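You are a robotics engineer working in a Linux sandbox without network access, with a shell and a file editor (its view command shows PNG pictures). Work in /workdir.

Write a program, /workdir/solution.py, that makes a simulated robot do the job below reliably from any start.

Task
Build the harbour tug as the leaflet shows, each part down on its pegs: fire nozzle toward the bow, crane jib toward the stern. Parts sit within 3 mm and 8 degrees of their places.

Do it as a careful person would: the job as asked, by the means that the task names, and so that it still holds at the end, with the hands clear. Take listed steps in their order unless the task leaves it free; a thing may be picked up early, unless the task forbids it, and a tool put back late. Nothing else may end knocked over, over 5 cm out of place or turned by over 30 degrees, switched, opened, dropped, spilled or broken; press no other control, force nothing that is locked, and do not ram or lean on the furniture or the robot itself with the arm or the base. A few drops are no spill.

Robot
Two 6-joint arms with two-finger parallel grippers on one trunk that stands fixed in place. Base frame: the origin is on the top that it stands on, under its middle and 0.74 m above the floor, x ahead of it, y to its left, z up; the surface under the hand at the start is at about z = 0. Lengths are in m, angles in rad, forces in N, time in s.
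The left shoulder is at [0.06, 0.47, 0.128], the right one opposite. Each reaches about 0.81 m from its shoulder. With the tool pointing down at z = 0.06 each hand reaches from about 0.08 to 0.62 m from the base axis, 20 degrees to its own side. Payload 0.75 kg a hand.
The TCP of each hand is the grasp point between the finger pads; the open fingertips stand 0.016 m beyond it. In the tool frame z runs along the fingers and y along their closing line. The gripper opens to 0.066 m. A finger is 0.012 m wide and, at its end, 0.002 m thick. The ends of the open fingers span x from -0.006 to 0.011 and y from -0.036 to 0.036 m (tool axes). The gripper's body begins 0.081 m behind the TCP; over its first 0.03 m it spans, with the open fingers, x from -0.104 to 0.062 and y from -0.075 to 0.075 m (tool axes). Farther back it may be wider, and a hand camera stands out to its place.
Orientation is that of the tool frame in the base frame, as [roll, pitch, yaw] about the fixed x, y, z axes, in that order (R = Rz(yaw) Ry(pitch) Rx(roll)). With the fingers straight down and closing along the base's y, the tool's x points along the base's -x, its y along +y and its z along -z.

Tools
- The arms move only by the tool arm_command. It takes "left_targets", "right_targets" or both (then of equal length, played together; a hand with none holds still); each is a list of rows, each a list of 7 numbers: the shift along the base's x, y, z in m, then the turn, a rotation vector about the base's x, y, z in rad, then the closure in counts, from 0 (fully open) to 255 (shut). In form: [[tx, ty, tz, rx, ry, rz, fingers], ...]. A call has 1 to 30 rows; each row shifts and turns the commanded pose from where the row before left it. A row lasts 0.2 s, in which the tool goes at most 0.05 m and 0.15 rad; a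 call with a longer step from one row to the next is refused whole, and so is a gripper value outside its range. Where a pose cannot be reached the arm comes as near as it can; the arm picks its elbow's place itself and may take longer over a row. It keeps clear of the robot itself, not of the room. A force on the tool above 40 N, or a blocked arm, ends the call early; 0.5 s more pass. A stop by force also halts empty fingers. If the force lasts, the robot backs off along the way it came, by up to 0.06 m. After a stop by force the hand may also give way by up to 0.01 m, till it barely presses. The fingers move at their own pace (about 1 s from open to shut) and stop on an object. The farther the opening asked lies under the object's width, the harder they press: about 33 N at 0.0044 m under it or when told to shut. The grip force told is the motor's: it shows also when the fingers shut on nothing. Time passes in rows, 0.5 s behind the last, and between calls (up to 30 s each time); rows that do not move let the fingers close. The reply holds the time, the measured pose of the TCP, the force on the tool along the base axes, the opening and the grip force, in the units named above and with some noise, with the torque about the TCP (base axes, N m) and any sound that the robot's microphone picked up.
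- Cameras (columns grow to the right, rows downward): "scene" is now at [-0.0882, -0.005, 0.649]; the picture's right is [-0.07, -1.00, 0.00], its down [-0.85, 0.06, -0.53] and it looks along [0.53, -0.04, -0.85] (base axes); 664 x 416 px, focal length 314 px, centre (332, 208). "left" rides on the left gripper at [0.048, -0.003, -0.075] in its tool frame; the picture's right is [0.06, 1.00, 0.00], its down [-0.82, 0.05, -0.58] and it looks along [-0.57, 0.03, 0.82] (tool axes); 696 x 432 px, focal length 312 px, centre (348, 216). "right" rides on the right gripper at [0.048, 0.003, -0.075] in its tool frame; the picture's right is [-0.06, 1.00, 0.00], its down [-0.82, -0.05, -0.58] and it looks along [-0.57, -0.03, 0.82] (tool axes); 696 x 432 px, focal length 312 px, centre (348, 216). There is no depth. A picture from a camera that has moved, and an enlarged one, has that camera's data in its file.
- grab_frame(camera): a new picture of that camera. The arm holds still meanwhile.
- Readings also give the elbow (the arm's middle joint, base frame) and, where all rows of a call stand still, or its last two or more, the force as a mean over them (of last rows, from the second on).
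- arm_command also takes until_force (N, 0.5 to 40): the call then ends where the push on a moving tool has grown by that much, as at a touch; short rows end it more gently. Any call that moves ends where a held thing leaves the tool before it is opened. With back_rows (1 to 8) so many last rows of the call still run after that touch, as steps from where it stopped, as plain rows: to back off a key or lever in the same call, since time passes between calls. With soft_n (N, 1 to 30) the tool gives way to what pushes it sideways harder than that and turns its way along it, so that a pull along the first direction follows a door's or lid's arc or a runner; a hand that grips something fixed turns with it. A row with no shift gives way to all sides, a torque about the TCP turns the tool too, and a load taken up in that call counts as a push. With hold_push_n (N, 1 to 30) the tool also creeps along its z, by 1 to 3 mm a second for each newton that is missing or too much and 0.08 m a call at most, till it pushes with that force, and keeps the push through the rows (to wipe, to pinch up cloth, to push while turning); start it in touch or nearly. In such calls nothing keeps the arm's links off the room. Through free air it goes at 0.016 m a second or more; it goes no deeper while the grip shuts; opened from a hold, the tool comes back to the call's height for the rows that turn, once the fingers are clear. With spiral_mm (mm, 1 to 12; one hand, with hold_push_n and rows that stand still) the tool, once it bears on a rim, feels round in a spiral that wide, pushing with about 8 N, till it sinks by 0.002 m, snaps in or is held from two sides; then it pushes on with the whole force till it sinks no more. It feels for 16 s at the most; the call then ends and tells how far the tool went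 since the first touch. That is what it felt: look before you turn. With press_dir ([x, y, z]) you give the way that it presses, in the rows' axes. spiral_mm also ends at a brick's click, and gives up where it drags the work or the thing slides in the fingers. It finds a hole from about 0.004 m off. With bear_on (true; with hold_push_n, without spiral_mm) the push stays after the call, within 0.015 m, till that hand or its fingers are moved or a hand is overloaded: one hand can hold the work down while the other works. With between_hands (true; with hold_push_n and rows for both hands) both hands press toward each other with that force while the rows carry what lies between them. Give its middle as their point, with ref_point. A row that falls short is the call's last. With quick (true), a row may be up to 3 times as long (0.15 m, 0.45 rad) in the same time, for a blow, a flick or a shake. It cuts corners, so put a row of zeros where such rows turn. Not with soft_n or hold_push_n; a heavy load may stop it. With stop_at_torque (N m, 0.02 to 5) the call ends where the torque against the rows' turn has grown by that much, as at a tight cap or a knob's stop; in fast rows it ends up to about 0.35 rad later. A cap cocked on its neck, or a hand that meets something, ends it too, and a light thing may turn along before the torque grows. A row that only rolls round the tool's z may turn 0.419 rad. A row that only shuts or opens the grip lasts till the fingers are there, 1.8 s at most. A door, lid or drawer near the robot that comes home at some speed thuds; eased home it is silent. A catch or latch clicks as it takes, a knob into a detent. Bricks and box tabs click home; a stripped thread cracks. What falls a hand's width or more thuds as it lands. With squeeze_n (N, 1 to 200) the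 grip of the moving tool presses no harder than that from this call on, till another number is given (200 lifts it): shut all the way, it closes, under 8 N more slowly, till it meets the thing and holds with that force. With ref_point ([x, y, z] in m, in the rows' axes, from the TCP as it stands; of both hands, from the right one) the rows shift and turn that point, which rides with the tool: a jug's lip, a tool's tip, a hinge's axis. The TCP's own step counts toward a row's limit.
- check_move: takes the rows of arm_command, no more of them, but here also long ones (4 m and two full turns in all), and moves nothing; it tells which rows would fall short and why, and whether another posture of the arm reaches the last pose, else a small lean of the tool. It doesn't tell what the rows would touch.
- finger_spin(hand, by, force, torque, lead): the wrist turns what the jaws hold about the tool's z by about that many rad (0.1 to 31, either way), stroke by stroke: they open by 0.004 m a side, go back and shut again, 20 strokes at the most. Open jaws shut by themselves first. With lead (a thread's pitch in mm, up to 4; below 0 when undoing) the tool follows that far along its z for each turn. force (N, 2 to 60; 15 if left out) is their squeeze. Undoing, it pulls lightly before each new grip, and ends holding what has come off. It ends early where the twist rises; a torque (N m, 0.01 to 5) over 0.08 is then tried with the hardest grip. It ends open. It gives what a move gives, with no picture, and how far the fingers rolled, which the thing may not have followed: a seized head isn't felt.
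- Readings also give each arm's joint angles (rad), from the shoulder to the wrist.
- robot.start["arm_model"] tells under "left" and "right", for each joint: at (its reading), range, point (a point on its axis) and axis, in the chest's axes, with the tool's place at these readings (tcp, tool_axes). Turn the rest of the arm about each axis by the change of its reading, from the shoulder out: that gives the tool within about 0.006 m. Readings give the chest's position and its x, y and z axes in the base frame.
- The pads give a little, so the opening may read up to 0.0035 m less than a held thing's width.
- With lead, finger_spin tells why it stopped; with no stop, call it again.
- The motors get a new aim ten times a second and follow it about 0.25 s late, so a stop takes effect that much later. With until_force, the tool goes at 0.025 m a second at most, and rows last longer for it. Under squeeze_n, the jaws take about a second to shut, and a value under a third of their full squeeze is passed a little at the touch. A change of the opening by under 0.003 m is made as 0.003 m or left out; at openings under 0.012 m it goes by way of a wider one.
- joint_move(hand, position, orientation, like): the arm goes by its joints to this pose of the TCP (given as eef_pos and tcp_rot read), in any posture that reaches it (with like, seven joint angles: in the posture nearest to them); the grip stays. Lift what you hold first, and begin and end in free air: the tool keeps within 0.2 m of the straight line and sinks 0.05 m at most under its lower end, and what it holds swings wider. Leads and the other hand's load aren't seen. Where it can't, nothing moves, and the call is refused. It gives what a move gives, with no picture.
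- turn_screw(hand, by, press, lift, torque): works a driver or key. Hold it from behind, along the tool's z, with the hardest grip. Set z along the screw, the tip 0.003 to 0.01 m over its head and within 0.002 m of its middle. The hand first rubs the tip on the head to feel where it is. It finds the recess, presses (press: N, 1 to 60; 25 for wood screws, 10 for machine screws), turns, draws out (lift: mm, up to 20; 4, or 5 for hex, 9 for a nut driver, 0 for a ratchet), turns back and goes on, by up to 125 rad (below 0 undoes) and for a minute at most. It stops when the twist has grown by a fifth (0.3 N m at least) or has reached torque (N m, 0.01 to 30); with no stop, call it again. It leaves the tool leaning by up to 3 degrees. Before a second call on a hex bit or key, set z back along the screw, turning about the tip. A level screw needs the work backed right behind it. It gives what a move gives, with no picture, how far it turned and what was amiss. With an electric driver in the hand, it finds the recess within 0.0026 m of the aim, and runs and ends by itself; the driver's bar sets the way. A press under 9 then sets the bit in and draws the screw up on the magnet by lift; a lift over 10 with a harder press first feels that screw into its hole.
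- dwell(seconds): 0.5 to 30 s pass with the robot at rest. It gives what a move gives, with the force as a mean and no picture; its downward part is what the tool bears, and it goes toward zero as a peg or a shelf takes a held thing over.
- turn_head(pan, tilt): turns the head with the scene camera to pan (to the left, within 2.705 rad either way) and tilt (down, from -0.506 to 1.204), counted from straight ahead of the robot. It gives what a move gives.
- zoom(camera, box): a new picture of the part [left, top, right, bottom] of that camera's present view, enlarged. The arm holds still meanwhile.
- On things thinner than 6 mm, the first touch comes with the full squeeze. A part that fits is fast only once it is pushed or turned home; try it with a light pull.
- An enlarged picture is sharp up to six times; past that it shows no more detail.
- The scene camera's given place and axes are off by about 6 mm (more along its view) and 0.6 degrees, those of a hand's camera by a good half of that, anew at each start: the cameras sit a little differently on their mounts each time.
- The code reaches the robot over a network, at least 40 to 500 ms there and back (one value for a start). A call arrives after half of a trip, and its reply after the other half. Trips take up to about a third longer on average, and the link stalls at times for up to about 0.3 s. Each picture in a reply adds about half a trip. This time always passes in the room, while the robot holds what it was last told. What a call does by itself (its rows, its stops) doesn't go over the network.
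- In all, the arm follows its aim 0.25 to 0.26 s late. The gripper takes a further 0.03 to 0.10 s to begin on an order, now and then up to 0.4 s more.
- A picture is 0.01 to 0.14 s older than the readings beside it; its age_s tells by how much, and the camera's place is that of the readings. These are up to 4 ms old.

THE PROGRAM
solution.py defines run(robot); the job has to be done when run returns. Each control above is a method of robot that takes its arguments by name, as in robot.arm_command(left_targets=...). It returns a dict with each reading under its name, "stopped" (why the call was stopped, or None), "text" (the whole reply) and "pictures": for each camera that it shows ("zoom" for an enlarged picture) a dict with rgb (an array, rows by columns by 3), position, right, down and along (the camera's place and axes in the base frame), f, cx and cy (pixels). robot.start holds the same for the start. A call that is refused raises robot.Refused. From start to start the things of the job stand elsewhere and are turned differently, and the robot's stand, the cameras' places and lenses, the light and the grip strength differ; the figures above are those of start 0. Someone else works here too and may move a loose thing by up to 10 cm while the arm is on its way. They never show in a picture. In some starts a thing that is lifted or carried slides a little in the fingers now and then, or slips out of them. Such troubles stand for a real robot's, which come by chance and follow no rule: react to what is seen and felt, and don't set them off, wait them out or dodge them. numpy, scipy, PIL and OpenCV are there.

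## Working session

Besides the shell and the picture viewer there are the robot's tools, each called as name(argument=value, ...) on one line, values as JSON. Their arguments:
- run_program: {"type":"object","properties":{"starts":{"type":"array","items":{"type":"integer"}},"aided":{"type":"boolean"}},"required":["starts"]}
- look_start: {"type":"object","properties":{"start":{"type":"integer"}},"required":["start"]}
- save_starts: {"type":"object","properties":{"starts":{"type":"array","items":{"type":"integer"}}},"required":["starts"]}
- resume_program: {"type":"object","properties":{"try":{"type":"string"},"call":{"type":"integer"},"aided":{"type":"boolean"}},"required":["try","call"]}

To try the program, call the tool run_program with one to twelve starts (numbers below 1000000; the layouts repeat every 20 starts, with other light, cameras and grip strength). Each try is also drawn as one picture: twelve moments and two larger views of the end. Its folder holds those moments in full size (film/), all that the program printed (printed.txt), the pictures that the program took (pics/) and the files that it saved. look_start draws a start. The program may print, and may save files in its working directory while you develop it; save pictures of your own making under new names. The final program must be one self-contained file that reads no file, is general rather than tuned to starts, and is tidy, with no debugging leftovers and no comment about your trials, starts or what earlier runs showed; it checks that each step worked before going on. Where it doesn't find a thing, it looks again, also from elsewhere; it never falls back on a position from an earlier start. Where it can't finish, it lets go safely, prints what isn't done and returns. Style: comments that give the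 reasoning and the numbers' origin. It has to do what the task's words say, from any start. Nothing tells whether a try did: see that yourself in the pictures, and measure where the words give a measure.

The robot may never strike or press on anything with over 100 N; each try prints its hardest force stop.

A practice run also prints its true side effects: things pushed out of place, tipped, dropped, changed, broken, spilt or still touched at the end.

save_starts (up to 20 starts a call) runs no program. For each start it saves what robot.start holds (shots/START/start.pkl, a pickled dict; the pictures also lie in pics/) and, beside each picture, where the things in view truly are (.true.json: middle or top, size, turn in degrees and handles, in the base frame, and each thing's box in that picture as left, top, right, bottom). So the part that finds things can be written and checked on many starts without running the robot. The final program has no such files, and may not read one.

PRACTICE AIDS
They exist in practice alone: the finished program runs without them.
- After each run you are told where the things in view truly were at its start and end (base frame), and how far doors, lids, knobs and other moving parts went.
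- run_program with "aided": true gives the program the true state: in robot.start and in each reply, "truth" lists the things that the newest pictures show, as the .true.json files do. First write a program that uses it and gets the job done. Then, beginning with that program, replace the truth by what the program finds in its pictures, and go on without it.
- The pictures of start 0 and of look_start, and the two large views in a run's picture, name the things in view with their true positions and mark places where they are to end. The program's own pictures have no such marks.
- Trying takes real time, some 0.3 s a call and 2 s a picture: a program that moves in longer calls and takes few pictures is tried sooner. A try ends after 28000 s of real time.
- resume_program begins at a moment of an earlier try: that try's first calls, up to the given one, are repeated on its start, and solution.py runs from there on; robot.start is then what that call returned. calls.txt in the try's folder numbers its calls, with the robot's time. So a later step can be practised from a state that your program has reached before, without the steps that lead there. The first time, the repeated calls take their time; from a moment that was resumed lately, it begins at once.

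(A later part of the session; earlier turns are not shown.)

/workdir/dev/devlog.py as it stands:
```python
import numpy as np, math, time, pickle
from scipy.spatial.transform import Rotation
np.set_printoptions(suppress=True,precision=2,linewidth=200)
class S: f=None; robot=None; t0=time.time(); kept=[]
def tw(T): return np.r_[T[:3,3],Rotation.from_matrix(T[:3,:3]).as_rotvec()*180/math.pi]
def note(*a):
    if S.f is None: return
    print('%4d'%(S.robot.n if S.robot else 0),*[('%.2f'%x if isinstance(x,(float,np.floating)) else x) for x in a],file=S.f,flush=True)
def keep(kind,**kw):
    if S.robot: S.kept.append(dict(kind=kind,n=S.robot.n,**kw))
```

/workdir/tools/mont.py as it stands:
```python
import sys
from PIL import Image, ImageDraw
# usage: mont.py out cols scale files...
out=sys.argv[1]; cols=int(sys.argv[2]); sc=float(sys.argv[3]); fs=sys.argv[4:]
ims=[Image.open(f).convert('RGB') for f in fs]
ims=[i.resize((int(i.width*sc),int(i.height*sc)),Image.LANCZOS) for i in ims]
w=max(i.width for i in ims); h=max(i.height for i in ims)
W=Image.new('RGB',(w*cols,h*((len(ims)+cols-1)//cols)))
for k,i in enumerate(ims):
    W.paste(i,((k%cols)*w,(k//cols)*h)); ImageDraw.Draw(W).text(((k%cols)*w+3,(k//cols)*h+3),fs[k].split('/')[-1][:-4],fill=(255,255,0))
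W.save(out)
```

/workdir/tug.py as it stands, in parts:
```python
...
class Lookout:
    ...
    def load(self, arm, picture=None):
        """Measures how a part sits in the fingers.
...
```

run_program(starts=[48,49,50,51,52,53,54,55])

```text
start 48: the program ran to its end; ended at 1261 s after 895 calls; force stops 0; side effects: none; picture: runs/020_start48/film.png
truly, at the start (base frame, m): tug hull middle [0.256, 0.07, 0.037], turned -89.0 degrees; deckhouse middle [0.425, 0.297, 0.017], turned -84.0 degrees; towing winch middle [0.126, -0.278, 0.015], turned 129.0 degrees; towing post middle [0.188, 0.343, 0.014], turned -58.0 degrees; deck hatch middle [0.185, -0.406, 0.006], turned -73.0 degrees; anchor windlass middle [0.315, 0.41, 0.012], turned 3.0 degrees; capstan middle [0.259, -0.197, 0.011], turned -120.0 degrees; bollard middle [0.11, 0.16, 0.01], turned -9.0 degrees; bollard middle [0.407, -0.448, 0.01], turned 133.0 degrees; life raft middle [0.136, -0.055, 0.011], turned -137.0 degrees; life raft middle [0.38, 0.14, 0.011], turned -175.0 degrees; lifeboat middle [0.046, -0.308, 0.012], turned 62.0 degrees; crane post middle [0.12, 0.345, 0.022], turned 174.0 degrees; crane jib middle [0.381, 0.437, 0.012], turned -105.0 degrees; smoke stack middle [0.271, 0.297, 0.02], turned -161.0 degrees; smoke stack middle [0.331, -0.293, 0.02], turned -14.0 degrees
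truly, at the end (base frame, m): tug hull middle [0.257, 0.071, 0.037], turned -89.0 degrees; deckhouse middle [0.257, 0.041, 0.083], turned -89.0 degrees; towing winch middle [0.256, 0.141, 0.081], turned -89.0 degrees; towing post middle [0.255, 0.185, 0.08], turned -89.0 degrees; deck hatch middle [0.253, 0.229, 0.072], turned -89.0 degrees; anchor windlass middle [0.259, -0.059, 0.078], turned 92.0 degrees; capstan middle [0.26, -0.097, 0.077], turned 137.0 degrees; bollard middle [0.298, 0.211, 0.076], turned 91.0 degrees; bollard middle [0.21, 0.21, 0.076], turned -89.0 degrees; life raft middle [0.209, 0.04, 0.077], turned 91.0 degrees; life raft middle [0.305, 0.042, 0.077], turned -89.0 degrees; lifeboat middle [0.207, 0.14, 0.078], turned -89.0 degrees; crane post middle [0.304, 0.131, 0.088], turned -89.0 degrees; crane jib middle [0.303, 0.15, 0.114], turned -89.0 degrees; smoke stack middle [0.271, 0.092, 0.112], turned -89.0 degrees; smoke stack middle [0.241, 0.091, 0.112], turned 91.0 degrees
Setback: the bollard is no longer there.
Setback: the right arm was stopped: stopped in row 6 (right hand): the held thing left the tool; the commanded pose is now the measured one.
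The tug is built.
calls 895 real 1943

start 49: the program ran to its end; ended at 1405 s after 1687 calls; force stops 0; side effects: none; picture: runs/020_start49/film.png
truly, at the start (base frame, m): tug hull middle [0.309, -0.169, 0.037], turned -94.0 degrees; deckhouse middle [0.31, 0.19, 0.017], turned -10.0 degrees; towing winch middle [0.466, -0.368, 0.015], turned -45.0 degrees; towing post middle [0.203, 0.277, 0.014], turned 76.0 degrees; deck hatch middle [0.471, -0.243, 0.006], turned 110.0 degrees; anchor windlass middle [0.043, 0.087, 0.012], turned -11.0 degrees; capstan middle [0.26, -0.448, 0.011], turned -124.0 degrees; bollard middle [0.172, 0.086, 0.01], turned 172.0 degrees; bollard middle [0.46, -0.584, 0.01], turned 94.0 degrees; life raft middle [0.261, -0.393, 0.011], turned 61.0 degrees; life raft middle [0.248, 0.063, 0.011], turned -115.0 degrees; lifeboat middle [0.165, -0.247, 0.012], turned -168.0 degrees; crane post middle [0.453, -0.069, 0.022], turned 68.0 degrees; crane jib middle [0.335, 0.334, 0.012], turned -15.0 degrees; smoke stack middle [0.402, 0.077, 0.02], turned -157.0 degrees; smoke stack middle [0.362, -0.5, 0.02], turned 18.0 degrees
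truly, at the end (base frame, m): tug hull middle [0.309, -0.168, 0.037], turned -94.0 degrees; deckhouse middle [0.307, -0.198, 0.083], turned -94.0 degrees; towing winch middle [0.315, -0.098, 0.081], turned 86.0 degrees; towing post middle [0.318, -0.055, 0.08], turned -94.0 degrees; deck hatch middle [0.321, -0.011, 0.072], turned -94.0 degrees; anchor windlass middle [0.299, -0.298, 0.078], turned -95.0 degrees; capstan middle [0.297, -0.335, 0.077], turned 138.0 degrees; bollard middle [0.276, -0.025, 0.076], turned 85.0 degrees; bollard middle [0.364, -0.032, 0.076], turned -94.0 degrees; life raft middle [0.354, -0.202, 0.077], turned -94.0 degrees; life raft middle [0.259, -0.195, 0.077], turned -94.0 degrees; lifeboat middle [0.266, -0.095, 0.078], turned -94.0 degrees; crane post middle [0.362, -0.112, 0.088], turned 86.0 degrees; crane jib middle [0.363, -0.093, 0.114], turned -94.0 degrees; smoke stack middle [0.122, 0.033, 0.02], turned 0.0 degrees; smoke stack middle [0.326, -0.149, 0.112], turned -94.0 degrees
Setback: the smoke stack comes no nearer to its place.
Setback: the smoke stack comes no nearer to its place.
Not built in: smoke stack, roof, mast, radar.
calls 1687 real 2564

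start 50: the program ran to its end; ended at 1447 s after 844 calls; force stops 0; side effects: none; picture: runs/020_start50/film.png
truly, at the start (base frame, m): tug hull middle [0.302, -0.083, 0.037], turned -95.0 degrees; deckhouse middle [0.427, 0.251, 0.017], turned -96.0 degrees; towing winch middle [0.308, -0.497, 0.015], turned 79.0 degrees; towing post middle [0.505, 0.118, 0.014], turned 171.0 degrees; deck hatch middle [0.198, -0.333, 0.006], turned 91.0 degrees; anchor windlass middle [0.158, 0.136, 0.012], turned -149.0 degrees; capstan middle [0.366, -0.424, 0.011], turned -179.0 degrees; bollard middle [0.22, 0.312, 0.01], turned -146.0 degrees; bollard middle [0.222, -0.466, 0.01], turned -117.0 degrees; life raft middle [0.444, -0.142, 0.011], turned -165.0 degrees; life raft middle [0.493, 0.047, 0.011], turned -6.0 degrees; lifeboat middle [0.519, -0.06, 0.012], turned -163.0 degrees; crane post middle [0.408, 0.439, 0.022], turned -25.0 degrees; crane jib middle [0.446, 0.382, 0.012], turned -39.0 degrees; smoke stack middle [0.364, 0.268, 0.02], turned 52.0 degrees; smoke stack middle [0.42, -0.29, 0.02], turned -172.0 degrees
truly, at the end (base frame, m): tug hull middle [0.303, -0.082, 0.037], turned -95.0 degrees; deckhouse middle [0.3, -0.111, 0.083], turned -95.0 degrees; towing winch middle [0.309, -0.012, 0.081], turned -95.0 degrees; towing post middle [0.312, 0.032, 0.08], turned 85.0 degrees; deck hatch middle [0.316, 0.076, 0.072], turned -95.0 degrees; anchor windlass middle [0.292, -0.211, 0.078], turned 85.0 degrees; capstan middle [0.288, -0.249, 0.077], turned -66.0 degrees; bollard middle [0.359, 0.054, 0.076], turned -95.0 degrees; bollard middle [0.27, 0.062, 0.076], turned 85.0 degrees; life raft middle [0.348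, -0.116, 0.077], turned 86.0 degrees; life raft middle [0.252, -0.108, 0.077], turned -95.0 degrees; lifeboat middle [0.261, -0.007, 0.078], turned -95.0 degrees; crane post middle [0.356, -0.026, 0.088], turned -95.0 degrees; crane jib middle [0.357, -0.008, 0.114], turned -95.0 degrees; smoke stack middle [0.29, -0.06, 0.112], turned -95.0 degrees; smoke stack middle [0.32, -0.062, 0.112], turned 85.0 degrees
The tug is built.
calls 844 real 2288

start 51: the program ran to its end; ended at 1001 s after 1239 calls; force stops 0; side effects: none; picture: runs/020_start51/film.png
truly, at the start (base frame, m): tug hull middle [0.297, -0.123, 0.037], turned -90.0 degrees; deckhouse middle [0.445, -0.051, 0.017], turned 80.0 degrees; towing winch middle [0.28, -0.505, 0.015], turned 84.0 degrees; towing post middle [0.227, 0.182, 0.014], turned 85.0 degrees; deck hatch middle [0.132, -0.598, 0.006], turned 145.0 degrees; anchor windlass middle [0.303, 0.281, 0.012], turned 141.0 degrees; capstan middle [0.28, -0.392, 0.011], turned -63.0 degrees; bollard middle [0.497, 0.351, 0.01], turned 78.0 degrees; bollard middle [0.412, -0.509, 0.01], turned 17.0 degrees; life raft middle [0.467, -0.508, 0.011], turned -64.0 degrees; life raft middle [0.394, 0.042, 0.011], turned -179.0 degrees; lifeboat middle [0.465, -0.348, 0.012], turned -88.0 degrees; crane post middle [0.325, 0.16, 0.022], turned 158.0 degrees; crane jib middle [0.313, 0.22, 0.012], turned 163.0 degrees; smoke stack middle [0.2, -0.11, 0.02], turned 174.0 degrees; smoke stack middle [0.315, -0.618, 0.02], turned -127.0 degrees
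truly, at the end (base frame, m): tug hull middle [0.297, -0.123, 0.037], turned -90.0 degrees; deckhouse middle [0.445, -0.051, 0.017], turned 80.0 degrees; towing winch middle [0.297, -0.054, 0.081], turned 90.0 degrees; towing post middle [0.298, -0.01, 0.08], turned 90.0 degrees; deck hatch middle [0.298, 0.035, 0.072], turned 90.0 degrees; anchor windlass middle [0.152, 0.031, 0.012], turned -60.0 degrees; capstan middle [0.297, -0.291, 0.077], turned -159.0 degrees; bollard middle [0.254, 0.017, 0.076], turned 90.0 degrees; bollard middle [0.342, 0.017, 0.076], turned -90.0 degrees; life raft middle [0.467, -0.508, 0.011], turned -64.0 degrees; lifeboat middle [0.465, -0.348, 0.012], turned -88.0 degrees; crane post middle [0.325, 0.16, 0.022], turned 158.0 degrees; crane jib middle [0.313, 0.22, 0.012], turned 163.0 degrees; smoke stack middle [0.2, -0.11, 0.02], turned 174.0 degrees; smoke stack middle [0.315, -0.618, 0.02], turned -127.0 degrees; fire nozzle middle [0.41, -0.393, 0.013], turned 100.0 degrees
Setback: the fingers haven't got the bollard by its sides.
Setback: the bollard is no longer there.
Setback: the anchor windlass comes no nearer to its place.
Setback: the anchor windlass comes no nearer to its place.
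Not built in: anchor windlass, crane post, lifeboat, life raft, life raft, deckhouse, crane jib, wheelhouse, fire nozzle, smoke stack, smoke stack, roof, mast, radar.
calls 1239 real 1913

start 52: the program ran to its end; ended at 899 s after 704 calls; force stops 0; side effects: none; picture: runs/020_start52/film.png
truly, at the start (base frame, m): tug hull middle [0.238, -0.172, 0.037], turned -91.0 degrees; deckhouse middle [0.396, 0.054, 0.017], turned -65.0 degrees; towing winch middle [0.083, -0.152, 0.015], turned -37.0 degrees; towing post middle [0.115, 0.126, 0.014], turned -128.0 degrees; deck hatch middle [0.32, -0.561, 0.006], turned 65.0 degrees; anchor windlass middle [0.312, 0.206, 0.012], turned -28.0 degrees; capstan middle [0.413, -0.438, 0.011], turned -68.0 degrees; bollard middle [0.106, 0.07, 0.01], turned -46.0 degrees; bollard middle [0.124, -0.321, 0.01], turned -153.0 degrees; life raft middle [0.353, -0.204, 0.011], turned 42.0 degrees; life raft middle [0.17, 0.108, 0.011], turned -149.0 degrees; lifeboat middle [0.096, -0.245, 0.012], turned 24.0 degrees; crane post middle [0.42, -0.064, 0.022], turned -126.0 degrees; crane jib middle [0.429, -0.148, 0.012], turned 48.0 degrees; smoke stack middle [0.375, 0.181, 0.02], turned 17.0 degrees; smoke stack middle [0.402, -0.309, 0.02], turned 171.0 degrees
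truly, at the end (base frame, m): tug hull middle [0.238, -0.171, 0.037], turned -91.0 degrees; deckhouse middle [0.396, 0.054, 0.017], turned -65.0 degrees; towing winch middle [0.239, -0.101, 0.081], turned 89.0 degrees; towing post middle [0.239, -0.058, 0.08], turned -91.0 degrees; deck hatch middle [0.24, -0.013, 0.072], turned 89.0 degrees; anchor windlass middle [0.236, -0.301, 0.078], turned 90.0 degrees; capstan middle [0.236, -0.339, 0.077], turned 103.0 degrees; bollard middle [0.195, -0.031, 0.076], turned -91.0 degrees; bollard middle [0.284, -0.032, 0.076], turned -91.0 degrees; life raft middle [0.353, -0.204, 0.011], turned 42.0 degrees; life raft middle [0.17, 0.108, 0.011], turned -149.0 degrees; lifeboat middle [0.096, -0.245, 0.012], turned 24.0 degrees; crane post middle [0.42, -0.064, 0.022], turned -126.0 degrees; crane jib middle [0.429, -0.148, 0.012], turned 48.0 degrees; smoke stack middle [0.375, 0.181, 0.02], turned 17.0 degrees; smoke stack middle [0.402, -0.309, 0.02], turned 171.0 degrees
Setback: the right camera doesn't find the tug.
Setback: the hull is not to be seen.
Setback: the hull is not to be seen.
Setback: the hull is not to be seen.
Setback: the hull is not to be seen.
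Setback: the hull is not to be seen.
Setback: the hull is not to be seen.
Setback: the hull is not to be seen.
Setback: the hull is not to be seen.
Setback: the hull is not to be seen.
Not built in: anchor windlass, crane post, lifeboat, life raft, life raft, deckhouse, crane jib, wheelhouse, fire nozzle, smoke stack, smoke stack, roof, mast, radar.
calls 704 real 1735

start 53: the program ran to its end; ended at 1169 s after 945 calls; force stops 0; side effects: none; picture: runs/020_start53/film.png
truly, at the start (base frame, m): tug hull middle [0.311, -0.151, 0.037], turned -91.0 degrees; deckhouse middle [0.458, -0.101, 0.017], turned 60.0 degrees; towing winch middle [0.182, -0.6, 0.015], turned 21.0 degrees; towing post middle [0.183, 0.157, 0.014], turned -86.0 degrees; deck hatch middle [0.387, -0.51, 0.006], turned 173.0 degrees; anchor windlass middle [0.473, 0.045, 0.012], turned -8.0 degrees; capstan middle [0.217, -0.18, 0.011], turned -178.0 degrees; bollard middle [0.438, 0.17, 0.01], turned -60.0 degrees; bollard middle [0.299, -0.431, 0.01], turned 53.0 degrees; life raft middle [0.494, -0.476, 0.011], turned 167.0 degrees; life raft middle [0.344, 0.148, 0.011], turned -43.0 degrees; lifeboat middle [0.095, -0.341, 0.012], turned 34.0 degrees; crane post middle [0.313, 0.199, 0.022], turned -72.0 degrees; crane jib middle [0.367, 0.087, 0.012], turned 28.0 degrees; smoke stack middle [0.095, 0.071, 0.02], turned 28.0 degrees; smoke stack middle [0.305, -0.473, 0.02], turned 87.0 degrees
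truly, at the end (base frame, m): tug hull middle [0.311, -0.151, 0.037], turned -91.0 degrees; deckhouse middle [0.311, -0.181, 0.083], turned -91.0 degrees; towing winch middle [0.313, -0.081, 0.081], turned -91.0 degrees; towing post middle [0.313, -0.037, 0.08], turned -91.0 degrees; deck hatch middle [0.315, 0.007, 0.072], turned 89.0 degrees; anchor windlass middle [0.309, -0.281, 0.078], turned 89.0 degrees; capstan middle [0.308, -0.319, 0.077], turned -91.0 degrees; bollard middle [0.27, -0.011, 0.076], turned -91.0 degrees; bollard middle [0.358, -0.012, 0.076], turned -91.0 degrees; life raft middle [0.359, -0.182, 0.077], turned -91.0 degrees; life raft middle [0.263, -0.18, 0.077], turned -91.0 degrees; lifeboat middle [0.265, -0.08, 0.078], turned -91.0 degrees; crane post middle [0.361, -0.092, 0.088], turned -91.0 degrees; crane jib middle [0.361, -0.074, 0.114], turned -91.0 degrees; smoke stack middle [0.297, -0.131, 0.112], turned 88.0 degrees; smoke stack middle [0.327, -0.132, 0.112], turned -91.0 degrees
Setback: the crane jib comes no nearer to its place.
The tug is built.
calls 945 real 2094

start 54: the program ran to its end; ended at 1589 s after 1565 calls; force stops 0; side effects: none; picture: runs/020_start54/film.png
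truly, at the start (base frame, m): tug hull middle [0.297, -0.036, 0.037], turned -88.0 degrees; deckhouse middle [0.454, 0.265, 0.017], turned -90.0 degrees; towing winch middle [0.442, -0.192, 0.015], turned 117.0 degrees; towing post middle [0.245, 0.349, 0.014], turned -125.0 degrees; deck hatch middle [0.458, -0.12, 0.006], turned -165.0 degrees; anchor windlass middle [0.459, -0.041, 0.012], turned -127.0 degrees; capstan middle [0.186, -0.12, 0.011], turned 49.0 degrees; bollard middle [0.42, 0.143, 0.01], turned -76.0 degrees; bollard middle [0.25, -0.339, 0.01], turned -152.0 degrees; life raft middle [0.453, -0.327, 0.011], turned 58.0 degrees; life raft middle [0.179, 0.24, 0.011], turned -158.0 degrees; lifeboat middle [0.304, -0.511, 0.012], turned 112.0 degrees; crane post middle [0.474, 0.161, 0.022], turned 18.0 degrees; crane jib middle [0.426, 0.399, 0.012], turned 148.0 degrees; smoke stack middle [0.166, 0.141, 0.02], turned -134.0 degrees; smoke stack middle [0.088, -0.087, 0.02], turned 11.0 degrees
truly, at the end (base frame, m): tug hull middle [0.298, -0.035, 0.037], turned -88.0 degrees; deckhouse middle [0.299, -0.065, 0.083], turned -88.0 degrees; towing winch middle [0.296, 0.035, 0.081], turned 92.0 degrees; towing post middle [0.295, 0.079, 0.08], turned -89.0 degrees; deck hatch middle [0.294, 0.122, 0.072], turned -88.0 degrees; anchor windlass middle [0.301, -0.165, 0.078], turned 92.0 degrees; capstan middle [0.302, -0.203, 0.077], turned 171.0 degrees; bollard middle [0.338, 0.106, 0.076], turned 92.0 degrees; bollard middle [0.25, 0.103, 0.076], turned 91.0 degrees; life raft middle [0.346, -0.064, 0.077], turned -88.0 degrees; life raft middle [0.25, -0.066, 0.077], turned -88.0 degrees; lifeboat middle [0.248, 0.034, 0.078], turned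 -89.0 degrees; crane post middle [0.344, 0.026, 0.088], turned -89.0 degrees; crane jib middle [0.344, 0.044, 0.114], turned -89.0 degrees; smoke stack middle [0.283, -0.016, 0.112], turned -88.0 degrees; smoke stack middle [0.312, -0.014, 0.112], turned -88.0 degrees
Setback: the towing post is no longer there.
Setback: the radar comes no nearer to its place.
Setback: the radar comes no nearer to its place.
Not built in: radar.
calls 1565 real 2686

start 55: the program ran to its end; ended at 1348 s after 1216 calls; force stops 0; side effects: none; picture: runs/020_start55/film.png
truly, at the start (base frame, m): tug hull middle [0.251, -0.04, 0.037], turned -90.0 degrees; deckhouse middle [0.401, 0.306, 0.017], turned 38.0 degrees; towing winch middle [0.378, -0.435, 0.015], turned -32.0 degrees; towing post middle [0.237, 0.312, 0.014], turned 115.0 degrees; deck hatch middle [0.154, -0.295, 0.006], turned 23.0 degrees; anchor windlass middle [0.363, 0.008, 0.012], turned 96.0 degrees; capstan middle [0.1, -0.123, 0.011], turned -176.0 degrees; bollard middle [0.447, 0.033, 0.01], turned 154.0 degrees; bollard middle [0.427, -0.305, 0.01], turned -105.0 degrees; life raft middle [0.427, -0.206, 0.011], turned -9.0 degrees; life raft middle [0.189, 0.431, 0.011], turned 94.0 degrees; lifeboat middle [0.221, -0.318, 0.012], turned -110.0 degrees; crane post middle [0.377, 0.189, 0.022], turned -109.0 degrees; crane jib middle [0.383, 0.427, 0.012], turned 5.0 degrees; smoke stack middle [0.404, -0.046, 0.02], turned -57.0 degrees; smoke stack middle [0.11, -0.351, 0.02], turned -12.0 degrees
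truly, at the end (base frame, m): tug hull middle [0.251, -0.039, 0.037], turned -90.0 degrees; deckhouse middle [0.252, -0.068, 0.083], turned -90.0 degrees; towing winch middle [0.252, 0.032, 0.081], turned -90.0 degrees; towing post middle [0.252, 0.076, 0.08], turned -90.0 degrees; deck hatch middle [0.252, 0.119, 0.072], turned -90.0 degrees; anchor windlass middle [0.251, -0.169, 0.078], turned -90.0 degrees; capstan middle [0.251, -0.206, 0.077], turned 29.0 degrees; bollard middle [0.296, 0.101, 0.076], turned -90.0 degrees; bollard middle [0.208, 0.102, 0.076], turned -90.0 degrees; life raft middle [0.3, -0.069, 0.077], turned 90.0 degrees; life raft middle [0.203, -0.069, 0.077], turned -90.0 degrees; lifeboat middle [0.204, 0.031, 0.078], turned -91.0 degrees; crane post middle [0.3, 0.021, 0.088], turned -90.0 degrees; crane jib middle [0.3, 0.039, 0.114], turned -91.0 degrees; smoke stack middle [0.267, -0.019, 0.112], turned -90.0 degrees; smoke stack middle [0.237, -0.018, 0.112], turned 90.0 degrees
Setback: the life raft is no longer there.
Setback: the radar comes no nearer to its place.
Setback: the radar comes no nearer to its place.
Not built in: radar.
calls 1216 real 2097
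```

```bash
cd /workdir; for s in 49 51 54 55; do echo == $s; grep -E "PICK|SET DOWN|MISHAP|no way" runs/020_start$s/notes.txt | cut -c1-190 | grep -B14 -m1 "no nearer"; done; tail -qn1 runs/020_start*/notes.txt
```

```text
== 49
 763 SET DOWN deckhouse [240.  90.   0.   0.   0.  60.]
 778 PICK deckhouse right cost 0.85 direct True width 52 lean 15.00 at [240.42  88.3    0.     0.     0.    59.63] q [ 1.28  0.93  0.96 -0.06  1.   -2.89]
 811 PICK crane jib left cost 4.30 direct False width 15 lean 0.00 at [345.32 327.5   -0.45   0.01  -0.01 -15.06] q [-0.49  0.33  1.97  0.06  0.81 -0.2 ]
 824 SET DOWN crane jib [120.  30.   0.   0.   0.  30.]
 840 PICK crane jib right cost 0.57 direct True width 15 lean 15.00 at [119.9   29.56   0.     0.     0.    29.77] q [1.36 0.97 0.89 0.2  1.45 0.78]
 877 PICK wheelhouse right cost 0.59 direct True width 40 lean 0.00 at [ 179.48 -570.43    0.41    0.11    0.25  158.6 ] q [-0.69 -0.2   2.52  0.01  0.82 -0.33]
 904 PICK fire nozzle right cost 0.14 direct True width 14 lean 0.00 at [ 359.29 -393.49   -1.84    0.08   -0.08 -126.82] q [0.24 0.29 2.03 0.01 0.82 2.44]
 932 PICK smoke stack right cost 0.15 direct True width 15 lean 0.00 at [ 362.51 -499.09   -0.32   -0.07   -0.11   18.27] q [-0.1   0.27  2.02  0.01  0.84 -0.43]
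 965 PICK smoke stack left cost 4.39 direct False width 15 lean 0.00 at [402.34  73.93  -1.35   0.15  -0.04  22.16] q [-0.89  0.9   0.99  0.06  1.22  1.89]
 981 SET DOWN smoke stack [120.  30.   0.   0.   0.  60.]
1016 PICK smoke stack left cost 4.35 direct False width 15 lean 0.00 at [118.64  27.92   0.     0.     0.    60.05] q [-1.47  0.64  1.44  0.06  1.02 -2.49]
1109 SET DOWN smoke stack [ 210.   30.    0.    0.   -0. -150.]
1149 PICK smoke stack left cost 4.35 direct False width 15 lean 0.00 at [ 208.49   27.82    0.     -0.     -0.   -150.16] q [-1.28  0.71  1.32  0.06  1.07  1.36]
1265 SET DOWN smoke stack [120.  30.   0.   0.   0.   0.]
1272 MISHAP the smoke stack comes no nearer to its place
== 51
 231 MISHAP the bollard is no longer there
 241 PICK bollard left cost 6.95 direct False width 17.32 lean 15.00 at [554.17 331.97  -0.99  -0.02   0.1   85.44] q [-0.13  0.8   1.22 -0.34  1.07 -1.76]
 263 SET DOWN bollard [90. 60.  0.  0.  0.  0.]
 282 PICK bollard left cost 0.13 direct True width 13 lean 0.00 at [89.84 60.31  0.    0.    0.    0.72] q [-1.46  0.56  1.61 -0.05  0.99 -1.47]
 318 PICK deck hatch right cost 0.67 direct True width 32 lean 15.00 at [ 128.52 -600.73   -0.47    0.08   -0.06  145.38] q [-0.99 -0.03  2.43 -0.04  0.97  2.83]
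 351 PICK towing post left cost 0.45 direct True width 15 lean 15.00 at [226.52 178.49  -0.16  -0.06  -0.03  84.23] q [-1.17  0.29  2.05  0.31  0.73  1.81]
 397 PICK towing winch right cost 0.28 direct True width 28 lean 0.00 at [ 276.86 -507.76   -0.6     0.33    0.08   84.24] q [-0.19  0.04  2.33  0.06  0.75 -0.09]
 457 PICK capstan right cost 0.15 direct True width 15 lean 0.00 at [ 276.54 -394.9    -0.15    0.42    0.14   28.83] q [0.3  0.07 2.3  0.07 0.75 0.32]
 488 PICK anchor windlass left cost 4.36 direct False width 18 lean 0.00 at [307.13 281.67   0.72   0.19  -0.07 140.97] q [-0.63  0.29  2.03 -0.06  0.85  1.63]
 501 SET DOWN anchor windlass [120. -30.   0.  -0.  -0.  30.]
 536 PICK anchor windlass left cost 4.36 direct False width 18 lean 0.00 at [120.45 -30.17   0.     0.     0.    30.28] q [-1.42  0.82  1.16 -0.05  1.19  2.76]
 580 SET DOWN anchor windlass [150. -30.   0.   0.   0.   0.]
 619 PICK anchor windlass left cost 4.36 direct False width 18 lean 0.00 at [150.94 -30.03   0.     0.     0.     0.14] q [-1.36  0.83  1.13 -0.05  1.2  -2.93]
 751 SET DOWN anchor windlass [120. -30.   0.  -0.  -0.  30.]
 758 MISHAP the anchor windlass comes no nearer to its place
== 54
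 630 PICK wheelhouse right cost 0.40 direct True width 40 lean 0.00 at [ 374.98 -286.8    -0.61    0.18    0.17   26.52] q [0.51 0.43 1.79 0.05 0.89 0.03]
 698 PICK fire nozzle right cost 6.54 direct False width 16.37 lean 30.00 at [ 204.07 -502.88   -1.09   -0.06    0.17   64.1 ] q [ 0.21  0.13  2.37 -0.29  1.07 -0.43]
 709 SET DOWN fire nozzle [  90. -240.    0.    0.    0.   60.]
 719 PICK fire nozzle right cost 0.14 direct True width 14 lean 0.00 at [  89.5  -238.18    0.      0.      0.     59.99] q [1.42 0.08 2.29 0.05 0.74 0.37]
 778 PICK smoke stack right cost 0.40 direct True width 15 lean 15.00 at [ 82.01 -87.08  -1.01  -0.15  -0.38  11.15] q [1.36 0.54 1.65 0.31 1.04 1.02]
 817 PICK smoke stack left cost 0.60 direct True width 20 lean 15.00 at [161.5  141.57  -0.05  -0.09  -0.04  48.87] q [-1.34  0.25  2.07  0.19  0.62  2.26]
 849 PICK roof right cost 0.46 direct True width 46 lean 0.00 at [ 302.6  -401.08    0.62   -0.72   -0.29  111.98] q [ 0.28  0.12  2.24  0.04  0.74 -1.68]
 882 PICK mast right cost 0.31 direct True width 13 lean 0.00 at [116.05  63.77   1.22  -0.36   0.09  75.13] q [1.45 0.94 0.89 0.04 1.29 1.7 ]
 913 PICK radar left cost 4.30 direct False width 14 lean 0.00 at [ 284.78  295.93   -2.05    1.08    0.03 -179.65] q [-0.64  0.22  2.12 -0.08  0.78  0.87]
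 927 SET DOWN radar [120. -30.   0.   0.   0.  30.]
 950 PICK radar left cost 4.30 direct False width 14 lean 0.00 at [119.73 -31.54   0.     0.     0.    30.43] q [-1.42  0.82  1.14 -0.08  1.17  2.71]
1036 SET DOWN radar [150.  30.   0.  -0.  -0. -60.]
1054 PICK radar left cost 4.30 direct False width 14 lean 0.00 at [149.63  29.11   0.     0.     0.   -59.74] q [-1.33  0.66  1.43 -0.08  1.04 -1.91]
1166 SET DOWN radar [ 90. -60.   0.   0.   0. -90.]
1173 MISHAP the radar comes no nearer to its place
== 55
 637 PICK deckhouse left cost 0.85 direct True width 52 lean 15.00 at [392.6  311.45  -0.76   0.42   0.03  39.2 ] q [-0.62  0.41  1.87  0.36  0.77  1.61]
 667 PICK crane jib left cost 0.24 direct True width 15 lean 0.00 at [390.31 434.44  -1.46  -0.12   0.27   6.47] q [-0.13  0.35  1.94  0.01  0.8   2.9 ]
 716 PICK wheelhouse right cost 0.40 direct True width 40 lean 0.00 at [ 276.81 -415.62    2.33   -0.28    0.91  117.59] q [ 0.24  0.03  2.31 -0.02  0.81  1.31]
 744 PICK fire nozzle right cost 0.14 direct True width 14 lean 0.00 at [ 446.82 -367.24   -2.08    0.19    0.   -123.75] q [ 0.25  0.53  1.67 -0.    0.94  2.37]
 781 PICK smoke stack right cost 0.45 direct True width 20 lean 15.00 at [401.1  -43.1   -1.06  -0.23   0.13 123.59] q [ 0.92  0.81  1.17 -0.12  0.92  0.36]
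 820 PICK smoke stack right cost 1.20 direct True width 20 lean 30.00 at [ 109.69 -351.42    0.07   -0.02    0.21  179.26] q [ 1.34  0.15  2.32 -0.11  1.19 -0.18]
 862 PICK roof right cost 0.46 direct True width 46 lean 0.00 at [   7.17 -144.45   -0.03   -0.15    0.66    4.94] q [1.71 0.34 1.94 0.01 0.85 1.58]
 893 PICK mast left cost 3.08 direct True width 13 lean 42.00 at [212.34 254.19  -0.01  -0.06   0.01 101.19] q [-1.54  0.25  2.29  0.93  0.92  0.71]
 922 PICK radar left cost 4.28 direct False width 14 lean 0.00 at [398.93 112.27  -0.96  -0.72  -0.07 116.02] q [-0.83  0.8   1.21  0.02  1.07 -1.29]
 937 SET DOWN radar [120. -30.   0.   0.   0.  30.]
 958 PICK radar left cost 4.28 direct False width 14 lean 0.00 at [119.86 -29.84   0.     0.     0.    30.07] q [-1.47  0.83  1.15  0.01  1.11  2.71]
 985 SET DOWN radar [120.  30.   0.  -0.  -0. -60.]
 997 PICK radar left cost 4.28 direct False width 14 lean 0.00 at [120.58  29.29   0.     0.     0.   -59.92] q [-1.45  0.65  1.46  0.01  0.97 -1.98]
1066 SET DOWN radar [ 90. -90.   0.   0.  -0. -90.]
1073 MISHAP the radar comes no nearer to its place
 895 real 1943.03 cpu 120.02 MB 224.65
1687 real 2563.97 cpu 298.53 MB 226.97
 844 real 2287.52 cpu 160.74 MB 232.16
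1239 real 1913.11 cpu 230.17 MB 222.23
 704 real 1735.10 cpu 406.55 MB 240.70
 945 real 2093.57 cpu 175.49 MB 222.76
1565 real 2685.69 cpu 210.41 MB 231.30
1216 real 2096.62 cpu 133.96 MB 226.82
```

```bash
cd /workdir; cat dev/base.py | head -60; cat > /tmp/d.py <<'E'
import pickle,collections,re,glob
c=collections.Counter()
for f in glob.glob('runs/020*/log.pkl'):
    L=pickle.load(open(f,'rb'))
    for e in L:
        if e.get('name',e.get('tool'))=='check_move' or 'check_move' in str(e.get('call','')):
            t=(e.get('reply') or e.get('r') or e)['text']
            c[re.sub(r'[-\d][\d., -]*','#',t)[:330]]+=1
for k,v in c.most_common(14): print(v,k)
print(L[5].keys() if isinstance(L[5],dict) else L[5])
E
./py /tmp/d.py
```

```text
import numpy as np, pickle, json, time
from scipy.spatial.transform import Rotation as Rot
def Rz(a): return Rot.from_euler('z',a).as_matrix()
DOWN=np.diag([-1.,1,-1])
def proj(p,P):
    d=np.atleast_2d(P)-p['position']; z=d@p['along']
    return np.stack([p['cx']+p['f']*(d@p['right'])/z, p['cy']+p['f']*(d@p['down'])/z],-1)
def ground(p,u,v,z=0):
    d=p['along']+p['right']*(u-p['cx'])/p['f']+p['down']*(v-p['cy'])/p['f']
    return p['position']+d*(z-p['position'][2])/d[2]
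class Rec:
    """records every call"""
    def __init__(s,robot):
        s.r=robot; s.log=[]; s.n=0; s.start=robot.start; s.Refused=robot.Refused; s.tag=None
        s.log.append(dict(n=0,name='start',kw={},res=s.strip(robot.start)))
    def strip(s,r):
        o={k:v for k,v in r.items() if k!='pictures'}
        o['pictures']={c:{k:v for k,v in p.items() if k!='rgb'} for c,p in r.get('pictures',{}).items()}
        return o
    def __getattr__(s,name):
        f=getattr(s.r,name)
        def g(**kw):
            s.n+=1; t0=time.time()
            try: r=f(**kw)
            except s.Refused as e:
                s.log.append(dict(n=s.n,name=name,kw=kw,res=None,err=str(e),tag=s.tag)); raise
            s.log.append(dict(n=s.n,name=name,kw=kw,res=s.strip(r),tag=s.tag,t0=t0,t1=time.time())); return r
        return g
    def save(s): pickle.dump(s.log,open('log.pkl','wb'))
def zoom_at(robot,cam,p,P,k):
    h,w=p['rgb'].shape[:2]; u,v=proj(p,P)[0]; a,b=w/k/2,h/k/2
    u=np.clip(u,a,w-a); v=np.clip(v,b,h-b)
    return robot.zoom(camera=cam,box=[float(u-a),float(v-b),float(u+a),float(v+b)])
def jm(robot,hand,P,R,like=None):
    kw={} if like is None else dict(like=like)
    return robot.joint_move(hand=hand,position=[float(x) for x in P],orientation=[float(x) for x in Rot.from_matrix(R).as_euler('xyz')],**kw)Traceback (most recent call last):
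  File "/tmp/d.py", line 7, in <module>
    t=(e.get('reply') or e.get('r') or e)['text']
      ~~~~~~~~~~~~~~~~~~~~~~~~~~~~~~~~~~~^^^^^^^^
KeyError: 'text'
```

```bash
cd /workdir; cat > /tmp/d.py <<'E'
import pickle,collections,re,glob
c=collections.Counter()
for f in glob.glob('runs/020*/log.pkl'):
    L=pickle.load(open(f,'rb'))
    for e in L:
        if e['name']=='check_move':
            t=e['res']['text']
            c[re.sub(r'(?<![a-z])[-\d][\d., -]*','#',t)[:400]]+=1
for k,v in c.most_common(9): print(v,k)
E
./py /tmp/d.py; grep -B30 -m1 "find the tug" runs/020_start52/notes.txt | cut -c1-170; grep -A8 -m1 "find the tug" runs/020_start52/notes.txt | cut -c1-170
```

```text
2479 every row is in reach
845 right hand would fall short: row #(row #: the arm would meet the other arm; short by #m and #rad; no clear posture reaches the last pose from here; it does with the tool turned by [#] rad about the base axes)
200 right hand would fall short: row #(row #: the arm would meet the other arm; short by #m and #rad; no clear posture reaches the last pose from here)
82 right hand would fall short: row #(row #: the arm would meet the robot's body; short by #m and #rad; no clear posture reaches the last pose from here; it does with the tool turned by [#] rad about the base axes)
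30 left hand would fall short: row #(row #: the arm would meet the other arm; short by #m and #rad; no clear posture reaches the last pose from here; it does with the tool turned by [#] rad about the base axes)
26 right hand would fall short: row #(row #: the arm would meet the other arm; short by #m and #rad; another posture of the arm reaches the last pose)
15 left hand would fall short: row #(row #: the arm would meet the robot's body; short by #m and #rad; no clear posture reaches the last pose from here; it does with the tool turned by [#] rad about the base axes)
9 left hand would fall short: row #(row #: the arm would meet the other arm; short by #m and #rad; another posture of the arm reaches the last pose)
7 left hand would fall short: row #(row #: the arm would meet the robot's body; short by #m and #rad; no clear posture reaches the last pose from here)
 578    aim moved [-0.67  1.15  0.36  0.08 -0.07 -0.21] q [ 0.58 -0.15  2.23  0.09  1.08  2.23]
 579    stage 20 [-0.53  0.21 -0.05  0.04  0.05  0.46]
 580    stage 12 [-0.44  0.17 -0.7  -0.04 -0.07 -0.01]
 581    pushed 2 [-0.49  0.33 -0.17 -0.04  0.14 -0.19]
 582    load q 0.67 [-0.01  0.   -0.1   0.2  -0.05  0.01]
 582    seen [-0.47  0.31 -0.07 -0.24  0.09 -0.2 ]
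 588    tug right q 0.80 reach 2.84 maha 3.16 [ 0.53 -0.4  -0.66 -0.08 -0.09 -0.03]
 588 CHECK capstan q 0.74 [-0.16  0.46  0.02 -0.44  0.02 -0.12]
 588    route right grade 1 height 92.16 pull 0
 588    route right grade 0 height 144.07 pull 0
 593 PICK anchor windlass right cost 2.95 direct True width 18 lean 42.00 at [315.27 191.81  -1.07   0.18   0.36 152.39] q [ 1.2   1.17  0.65 -0.08  0.61  0.28]
 595     other smoke stack q 0.82 [-5.61  1.48 -1.04  0.09  0.25  0.31] z -1.48
 595    part anchor windlass q 0.75 [-9.49  8.37  0.32  0.11  0.29 -0.34] z -0.78
 595     other radar q 0.00 [0. 0. 0. 0. 0. 0.] z -0.14
 597    pick miss [ 0.19 -0.33 -1.02]
 598    grip gap 17.30 of 18 [-0.26 -1.31  0.78 -0.2  -0.16  0.25]
 600    load q 0.75 [-0.67 -0.02 -0.41  0.3   0.05  0.07]
 600    route right grade 1 height 72.66 pull 0
 600    route right grade 0 height 112.66 pull 0
 607    load q 0.73 [ 0.63 -0.04  2.17 -0.3   0.59  0.12]
 607    tug right q 0.65 reach 3.00 maha 49.96 [ 0.66 -0.39 -2.25 -0.35 -0.51  0.35]
 607    tug right q 0.65 reach 28.44 maha 48.31 [ 0.66 -0.41 -2.26 -0.35 -0.51  0.36]
 607    aim moved [ 0.73  0.41 -2.03 -0.18 -0.87 -0.24] q [ 0.45  0.38  1.82  0.41  1.63 -2.72]
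 608    stage 20 [-0.08  0.01 -0.3  -0.16 -0.04  0.17]
 609    stage 12 [ 0.06 -0.55  0.16 -0.15  0.01 -0.17]
 610    pushed 2 [ 0.43 -0.26 -0.39  0.08 -0.19  0.18]
 611    load q 0.73 [-0.14  0.01  0.2  -0.09 -0.13 -0.03]
 611    seen [ 0.41  0.   -0.44  0.21 -0.14  0.26]
 617    tug right q 0.66 reach 2.84 maha 62.61 [ 0.55 -0.45 -1.67 -0.56 -0.37  0.07]
 617    tug right q 0.66 reach 28.43 maha 62.68 [ 0.54 -0.44 -1.67 -0.56 -0.37  0.06]
 617 MISHAP the right camera doesn't find the tug
 617 MISHAP the right camera doesn't find the tug
 619    route right grade 0 height 194.14 pull 0
 625 scan hull 0.52 [ 320. -460.   66.   -0.   -0. -156.]
 626    tug scene q 0.18 reach 49.52 maha 38.47 [-28.03  39.31   6.06   0.45   0.4  -11.44]
 626    tug scene q 0.17 reach 57.03 maha 21.86 [-24.54  47.9    2.81   0.21   0.17 -15.4 ]
 628 scan hull 0.49 [ 500. -390.   66.    0.    0.  112.]
 629    tug scene q 0.26 reach 69.74 maha 84.25 [-25.42 -35.59  13.86  -0.75   0.84   5.88]
 629    tug scene q 0.26 reach 75.25 maha 81.55 [-25.59 -35.67  13.71  -0.72   0.84   5.87]
 631 scan hull 0.52 [ 320. -500.   66.   -0.   -0. -172.]
```

```bash
cd /workdir; grep "scan hull" runs/020*/notes.txt | cut -c1-120 | head -30; cat dev/pics.py; ./py dev/pics.py /tmp/a.png 2 1 020_start52:625,628,3 2>&1 | tail -3
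```

```text
runs/020_start48/notes.txt:  12 scan hull 0.63 [260.  70.  66.   0.   0. -88.]
runs/020_start48/notes.txt:  76 scan hull 0.61 [260.  60.  66.   0.   0. -88.]
runs/020_start49/notes.txt:  12 scan hull 0.62 [ 310. -170.   66.   -0.   -0.  -96.]
runs/020_start49/notes.txt:  73 scan hull 0.62 [ 310. -170.   66.   -0.   -0.  -92.]
runs/020_start50/notes.txt:  11 scan hull 0.61 [300. -90.  66.  -0.  -0. -96.]
runs/020_start50/notes.txt:  75 scan hull 0.62 [300. -80.  66.  -0.  -0. -96.]
runs/020_start51/notes.txt:  10 scan hull 0.62 [ 280. -120.   66.    0.    0.  -88.]
runs/020_start51/notes.txt:  73 scan hull 0.62 [ 290. -130.   66.    0.    0.  -88.]
runs/020_start52/notes.txt:  12 scan hull 0.55 [ 250. -170.   66.   -0.   -0.  -92.]
runs/020_start52/notes.txt:  73 scan hull 0.61 [ 240. -180.   66.   -0.   -0.  -92.]
runs/020_start52/notes.txt: 625 scan hull 0.52 [ 320. -460.   66.   -0.   -0. -156.]
runs/020_start52/notes.txt: 628 scan hull 0.49 [ 500. -390.   66.    0.    0.  112.]
runs/020_start52/notes.txt: 631 scan hull 0.52 [ 320. -500.   66.   -0.   -0. -172.]
runs/020_start52/notes.txt: 634 scan hull 0.52 [ 320. -460.   66.   -0.   -0. -156.]
runs/020_start52/notes.txt: 637 scan hull 0.49 [ 500. -390.   66.    0.    0.  112.]
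runs/020_start52/notes.txt: 640 scan hull 0.52 [ 320. -470.   66.   -0.   -0. -156.]
runs/020_start52/notes.txt: 643 scan hull 0.53 [ 320. -460.   66.   -0.   -0. -156.]
runs/020_start52/notes.txt: 646 scan hull 0.49 [ 500. -390.   66.    0.    0.  112.]
runs/020_start52/notes.txt: 649 scan hull 0.52 [ 320. -500.   66.   -0.   -0. -172.]
runs/020_start52/notes.txt: 652 scan hull 0.52 [ 320. -500.   66.   -0.   -0. -172.]
runs/020_start52/notes.txt: 655 scan hull 0.50 [ 500. -390.   66.    0.    0.  112.]
runs/020_start52/notes.txt: 658 scan hull 0.52 [ 320. -500.   66.   -0.   -0. -172.]
runs/020_start52/notes.txt: 661 scan hull 0.52 [ 320. -460.   66.   -0.   -0. -156.]
runs/020_start52/notes.txt: 664 scan hull 0.49 [ 500. -390.   66.    0.    0.  112.]
runs/020_start52/notes.txt: 667 scan hull 0.53 [ 320. -500.   66.   -0.   -0. -172.]
runs/020_start52/notes.txt: 670 scan hull 0.52 [ 320. -460.   66.   -0.   -0. -156.]
runs/020_start52/notes.txt: 673 scan hull 0.49 [ 500. -390.   66.    0.    0.  112.]
runs/020_start52/notes.txt: 676 scan hull 0.52 [ 320. -500.   66.   -0.   -0. -172.]
runs/020_start52/notes.txt: 679 scan hull 0.52 [ 320. -460.   66.   -0.   -0. -156.]
runs/020_start52/notes.txt: 682 scan hull 0.49 [ 500. -390.   66.    0.    0.  112.]
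"""pics.py out cols scale run:n run:n ... : montage of the pictures of these calls"""
from fitmodel import *
import subprocess,functools
get=functools.lru_cache(None)(load_log)
fs=[]
for a in sys.argv[4:]:
    r,n=a.split(':'); L=get(r if '_' in r else '%s_start%s'%(sorted(glob.glob(f'/workdir/runs/*_start{r}'))[-1].split('/')[-1][:3],r))
    for k in n.split(','):
        lo,_,hi=k.partition('-'); fs+=[e['file'] for e in L[int(lo):int(hi or lo)+1] if 'file' in e]
subprocess.run([sys.executable,'/workdir/tools/mont.py']+sys.argv[1:4]+fs)
```

View /tmp/a.png

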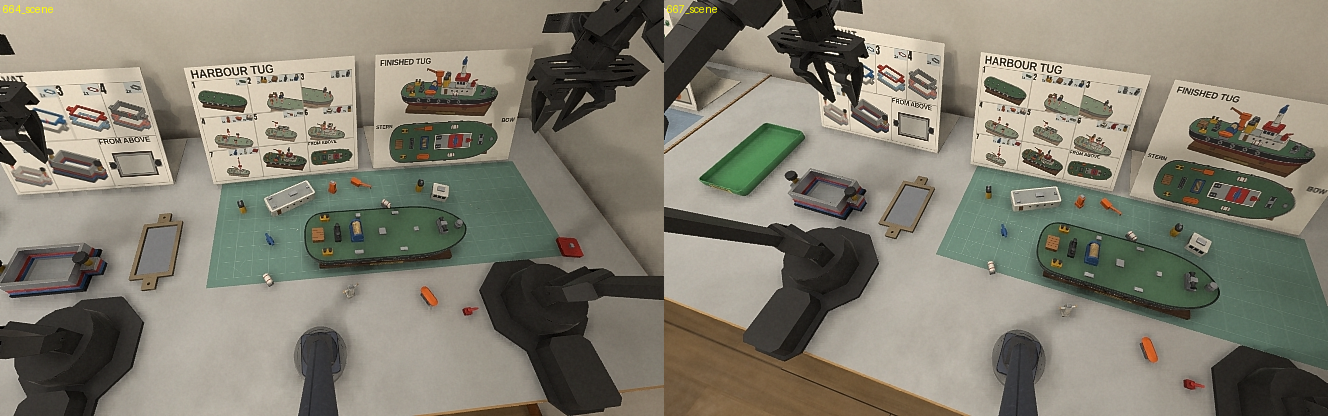

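```bash
cd /workdir; sed -n 1,40p dev/fitmodel.py; cat dev/replay.py | head -50
```

```text
"""offline: fit shape parameters (numbers marked ~) to many views"""
import sys,re,json,pickle,glob; sys.path[:0]=['/workdir','/workdir/dev']
from tug import *
import tug
from PIL import Image
def loadpic(f):
    f=f[:-4] if f.endswith('.png') else f
    p=json.load(open(f+'.json')); p['rgb']=np.array(Image.open(f+'.png').convert('RGB')); P=Picture(p); P.file=f; return P
NUM=re.compile(r'~(-?[0-9.]+)')
class Model:
    def __init__(s,text,solid=True,env=None):
        s.text=text; s.p=np.array([float(x) for x in NUM.findall(text)]); s.p0=s.p.copy(); s.solid=solid; s.env=env or {}
        c=itertools.count(); t=NUM.sub(lambda m:'_p[%d]'%next(c),text)
        body,_,defs=t.partition('@')
        s.code=compile(defs.strip()+'\n_out='+body.strip(),'m','exec')
    def shape(s,p=None,solid=None):
        g=dict(vars(tug)); g.update(s.env); g['_p']=s.p if p is None else p; exec(s.code,g); return Shape(g['_out'],None if (s.solid if solid is None else solid) else 0)
    def source(s,nd=2):
        c=itertools.count(); return NUM.sub(lambda m:'~%g'%round(s.p[next(c)],nd),s.text)
def read_models(f): return {l.split(':')[0]:l.split(':',1)[1].strip() for l in open(f) if l.strip()}
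def coarse(shape,T,pic,reach,yaws=(0,),px=0.45,covers=()):
    """search over image shifts and yaws"""
    c=carry(T,shape.middle); k=min(1,(c[2]/pic.f)/px)
    im=cv2.resize(cv2.GaussianBlur(pic.rgb,(0,0),0.7/k),None,fx=k,fy=k,interpolation=cv2.INTER_AREA)
    gx=cv2.Sobel(im,cv2.CV_32F,1,0)/8; gy=cv2.Sobel(im,cv2.CV_32F,0,1)/8; L=(im.mean(2)+40)**2
    A,B,C=(gx*gx).sum(2)/L,(gx*gy).sum(2)/L,(gy*gy).sum(2)/L
    R=int(reach/px); maps=[]
    for a in np.arange(12)*np.pi/12:
        cs,sn=np.cos(a),np.sin(a); g=np.sqrt((A*cs*cs+2*B*cs*sn+C*sn*sn).clip(0)); t=np.sqrt((A*sn*sn-2*B*cs*sn+C*cs*cs).clip(0))
        g=(g-t).clip(0)*3; maps.append(np.pad(g*g/(g*g+0.2**2),R+1))
    best=None
    for y in yaws:
        T1=T@upright(0,0,0,y); e=Edges(shape,T1,pic,max(1.0,shape.radius/25),covers)
        if len(e.points)<10: continue
        q=np.round((e.pixels+0.5)*k-0.5).astype(int); o=np.round(np.arctan2(e.out[:,1],e.out[:,0])/np.pi*12).astype(int)%12
        S=sum(maps[b][v+1:v+2*R+2,u+1:u+2*R+2] for (u,v),b in zip(q,o))/(len(q)+20)
        v,u=np.unravel_index(S.argmax(),S.shape)
        if best is None or S.max()>best[0]:
            r0=pic.ray(pic.project(c)); r1=pic.ray(pic.project(c)+(np.array([u,v])-R)/k)
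            best=(S.max(),pose(turn=rotation(np.cross(unit(r0),unit(r1))))@T1,y)
"""a robot that gives back what a run's log holds"""
import sys; sys.path[:0]=['/workdir','/workdir/dev']
from fitmodel import *
import devlog
class End(Exception): pass
class Replay:
    class Refused(Exception): pass
    def __init__(s,run,upto=10**9,notes=True):
        s.L=load_log(run); s.n=0; s.upto=upto; d=glob.glob(f'/workdir/runs/{run}*')[0]; s.dir=d
        s.start=dict(s.L[0]['res']); s.start['pictures']={c:s.pic(f'{d}/pics/000_{c}.png',p) for c,p in s.start['pictures'].items()}
        devlog.S.robot=s; devlog.S.f=sys.stdout if notes else None
    def pic(s,f,p): return dict(p,rgb=np.array(Image.open(f).convert('RGB')))
    def __getattr__(s,name):
        def g(**kw):
            if s.n+1>=len(s.L) or s.n>=s.upto: raise End(s.n)
            s.n+=1; e=s.L[s.n]
            if e['name']!=name: raise End(f'call {s.n}: {name} instead of {e["name"]}')
            if e['res'] is None: raise s.Refused(e['err'])
            r=dict(e['res']); r['pictures']={c:s.pic(e['file'],p) for c,p in r['pictures'].items()}; return r
        return g
def replay(run,upto,notes=False):
    r=Replay(run,upto,notes); b=Builder(r)
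    try: b.build()
    except End as e: print('ended',e)
    return b
```

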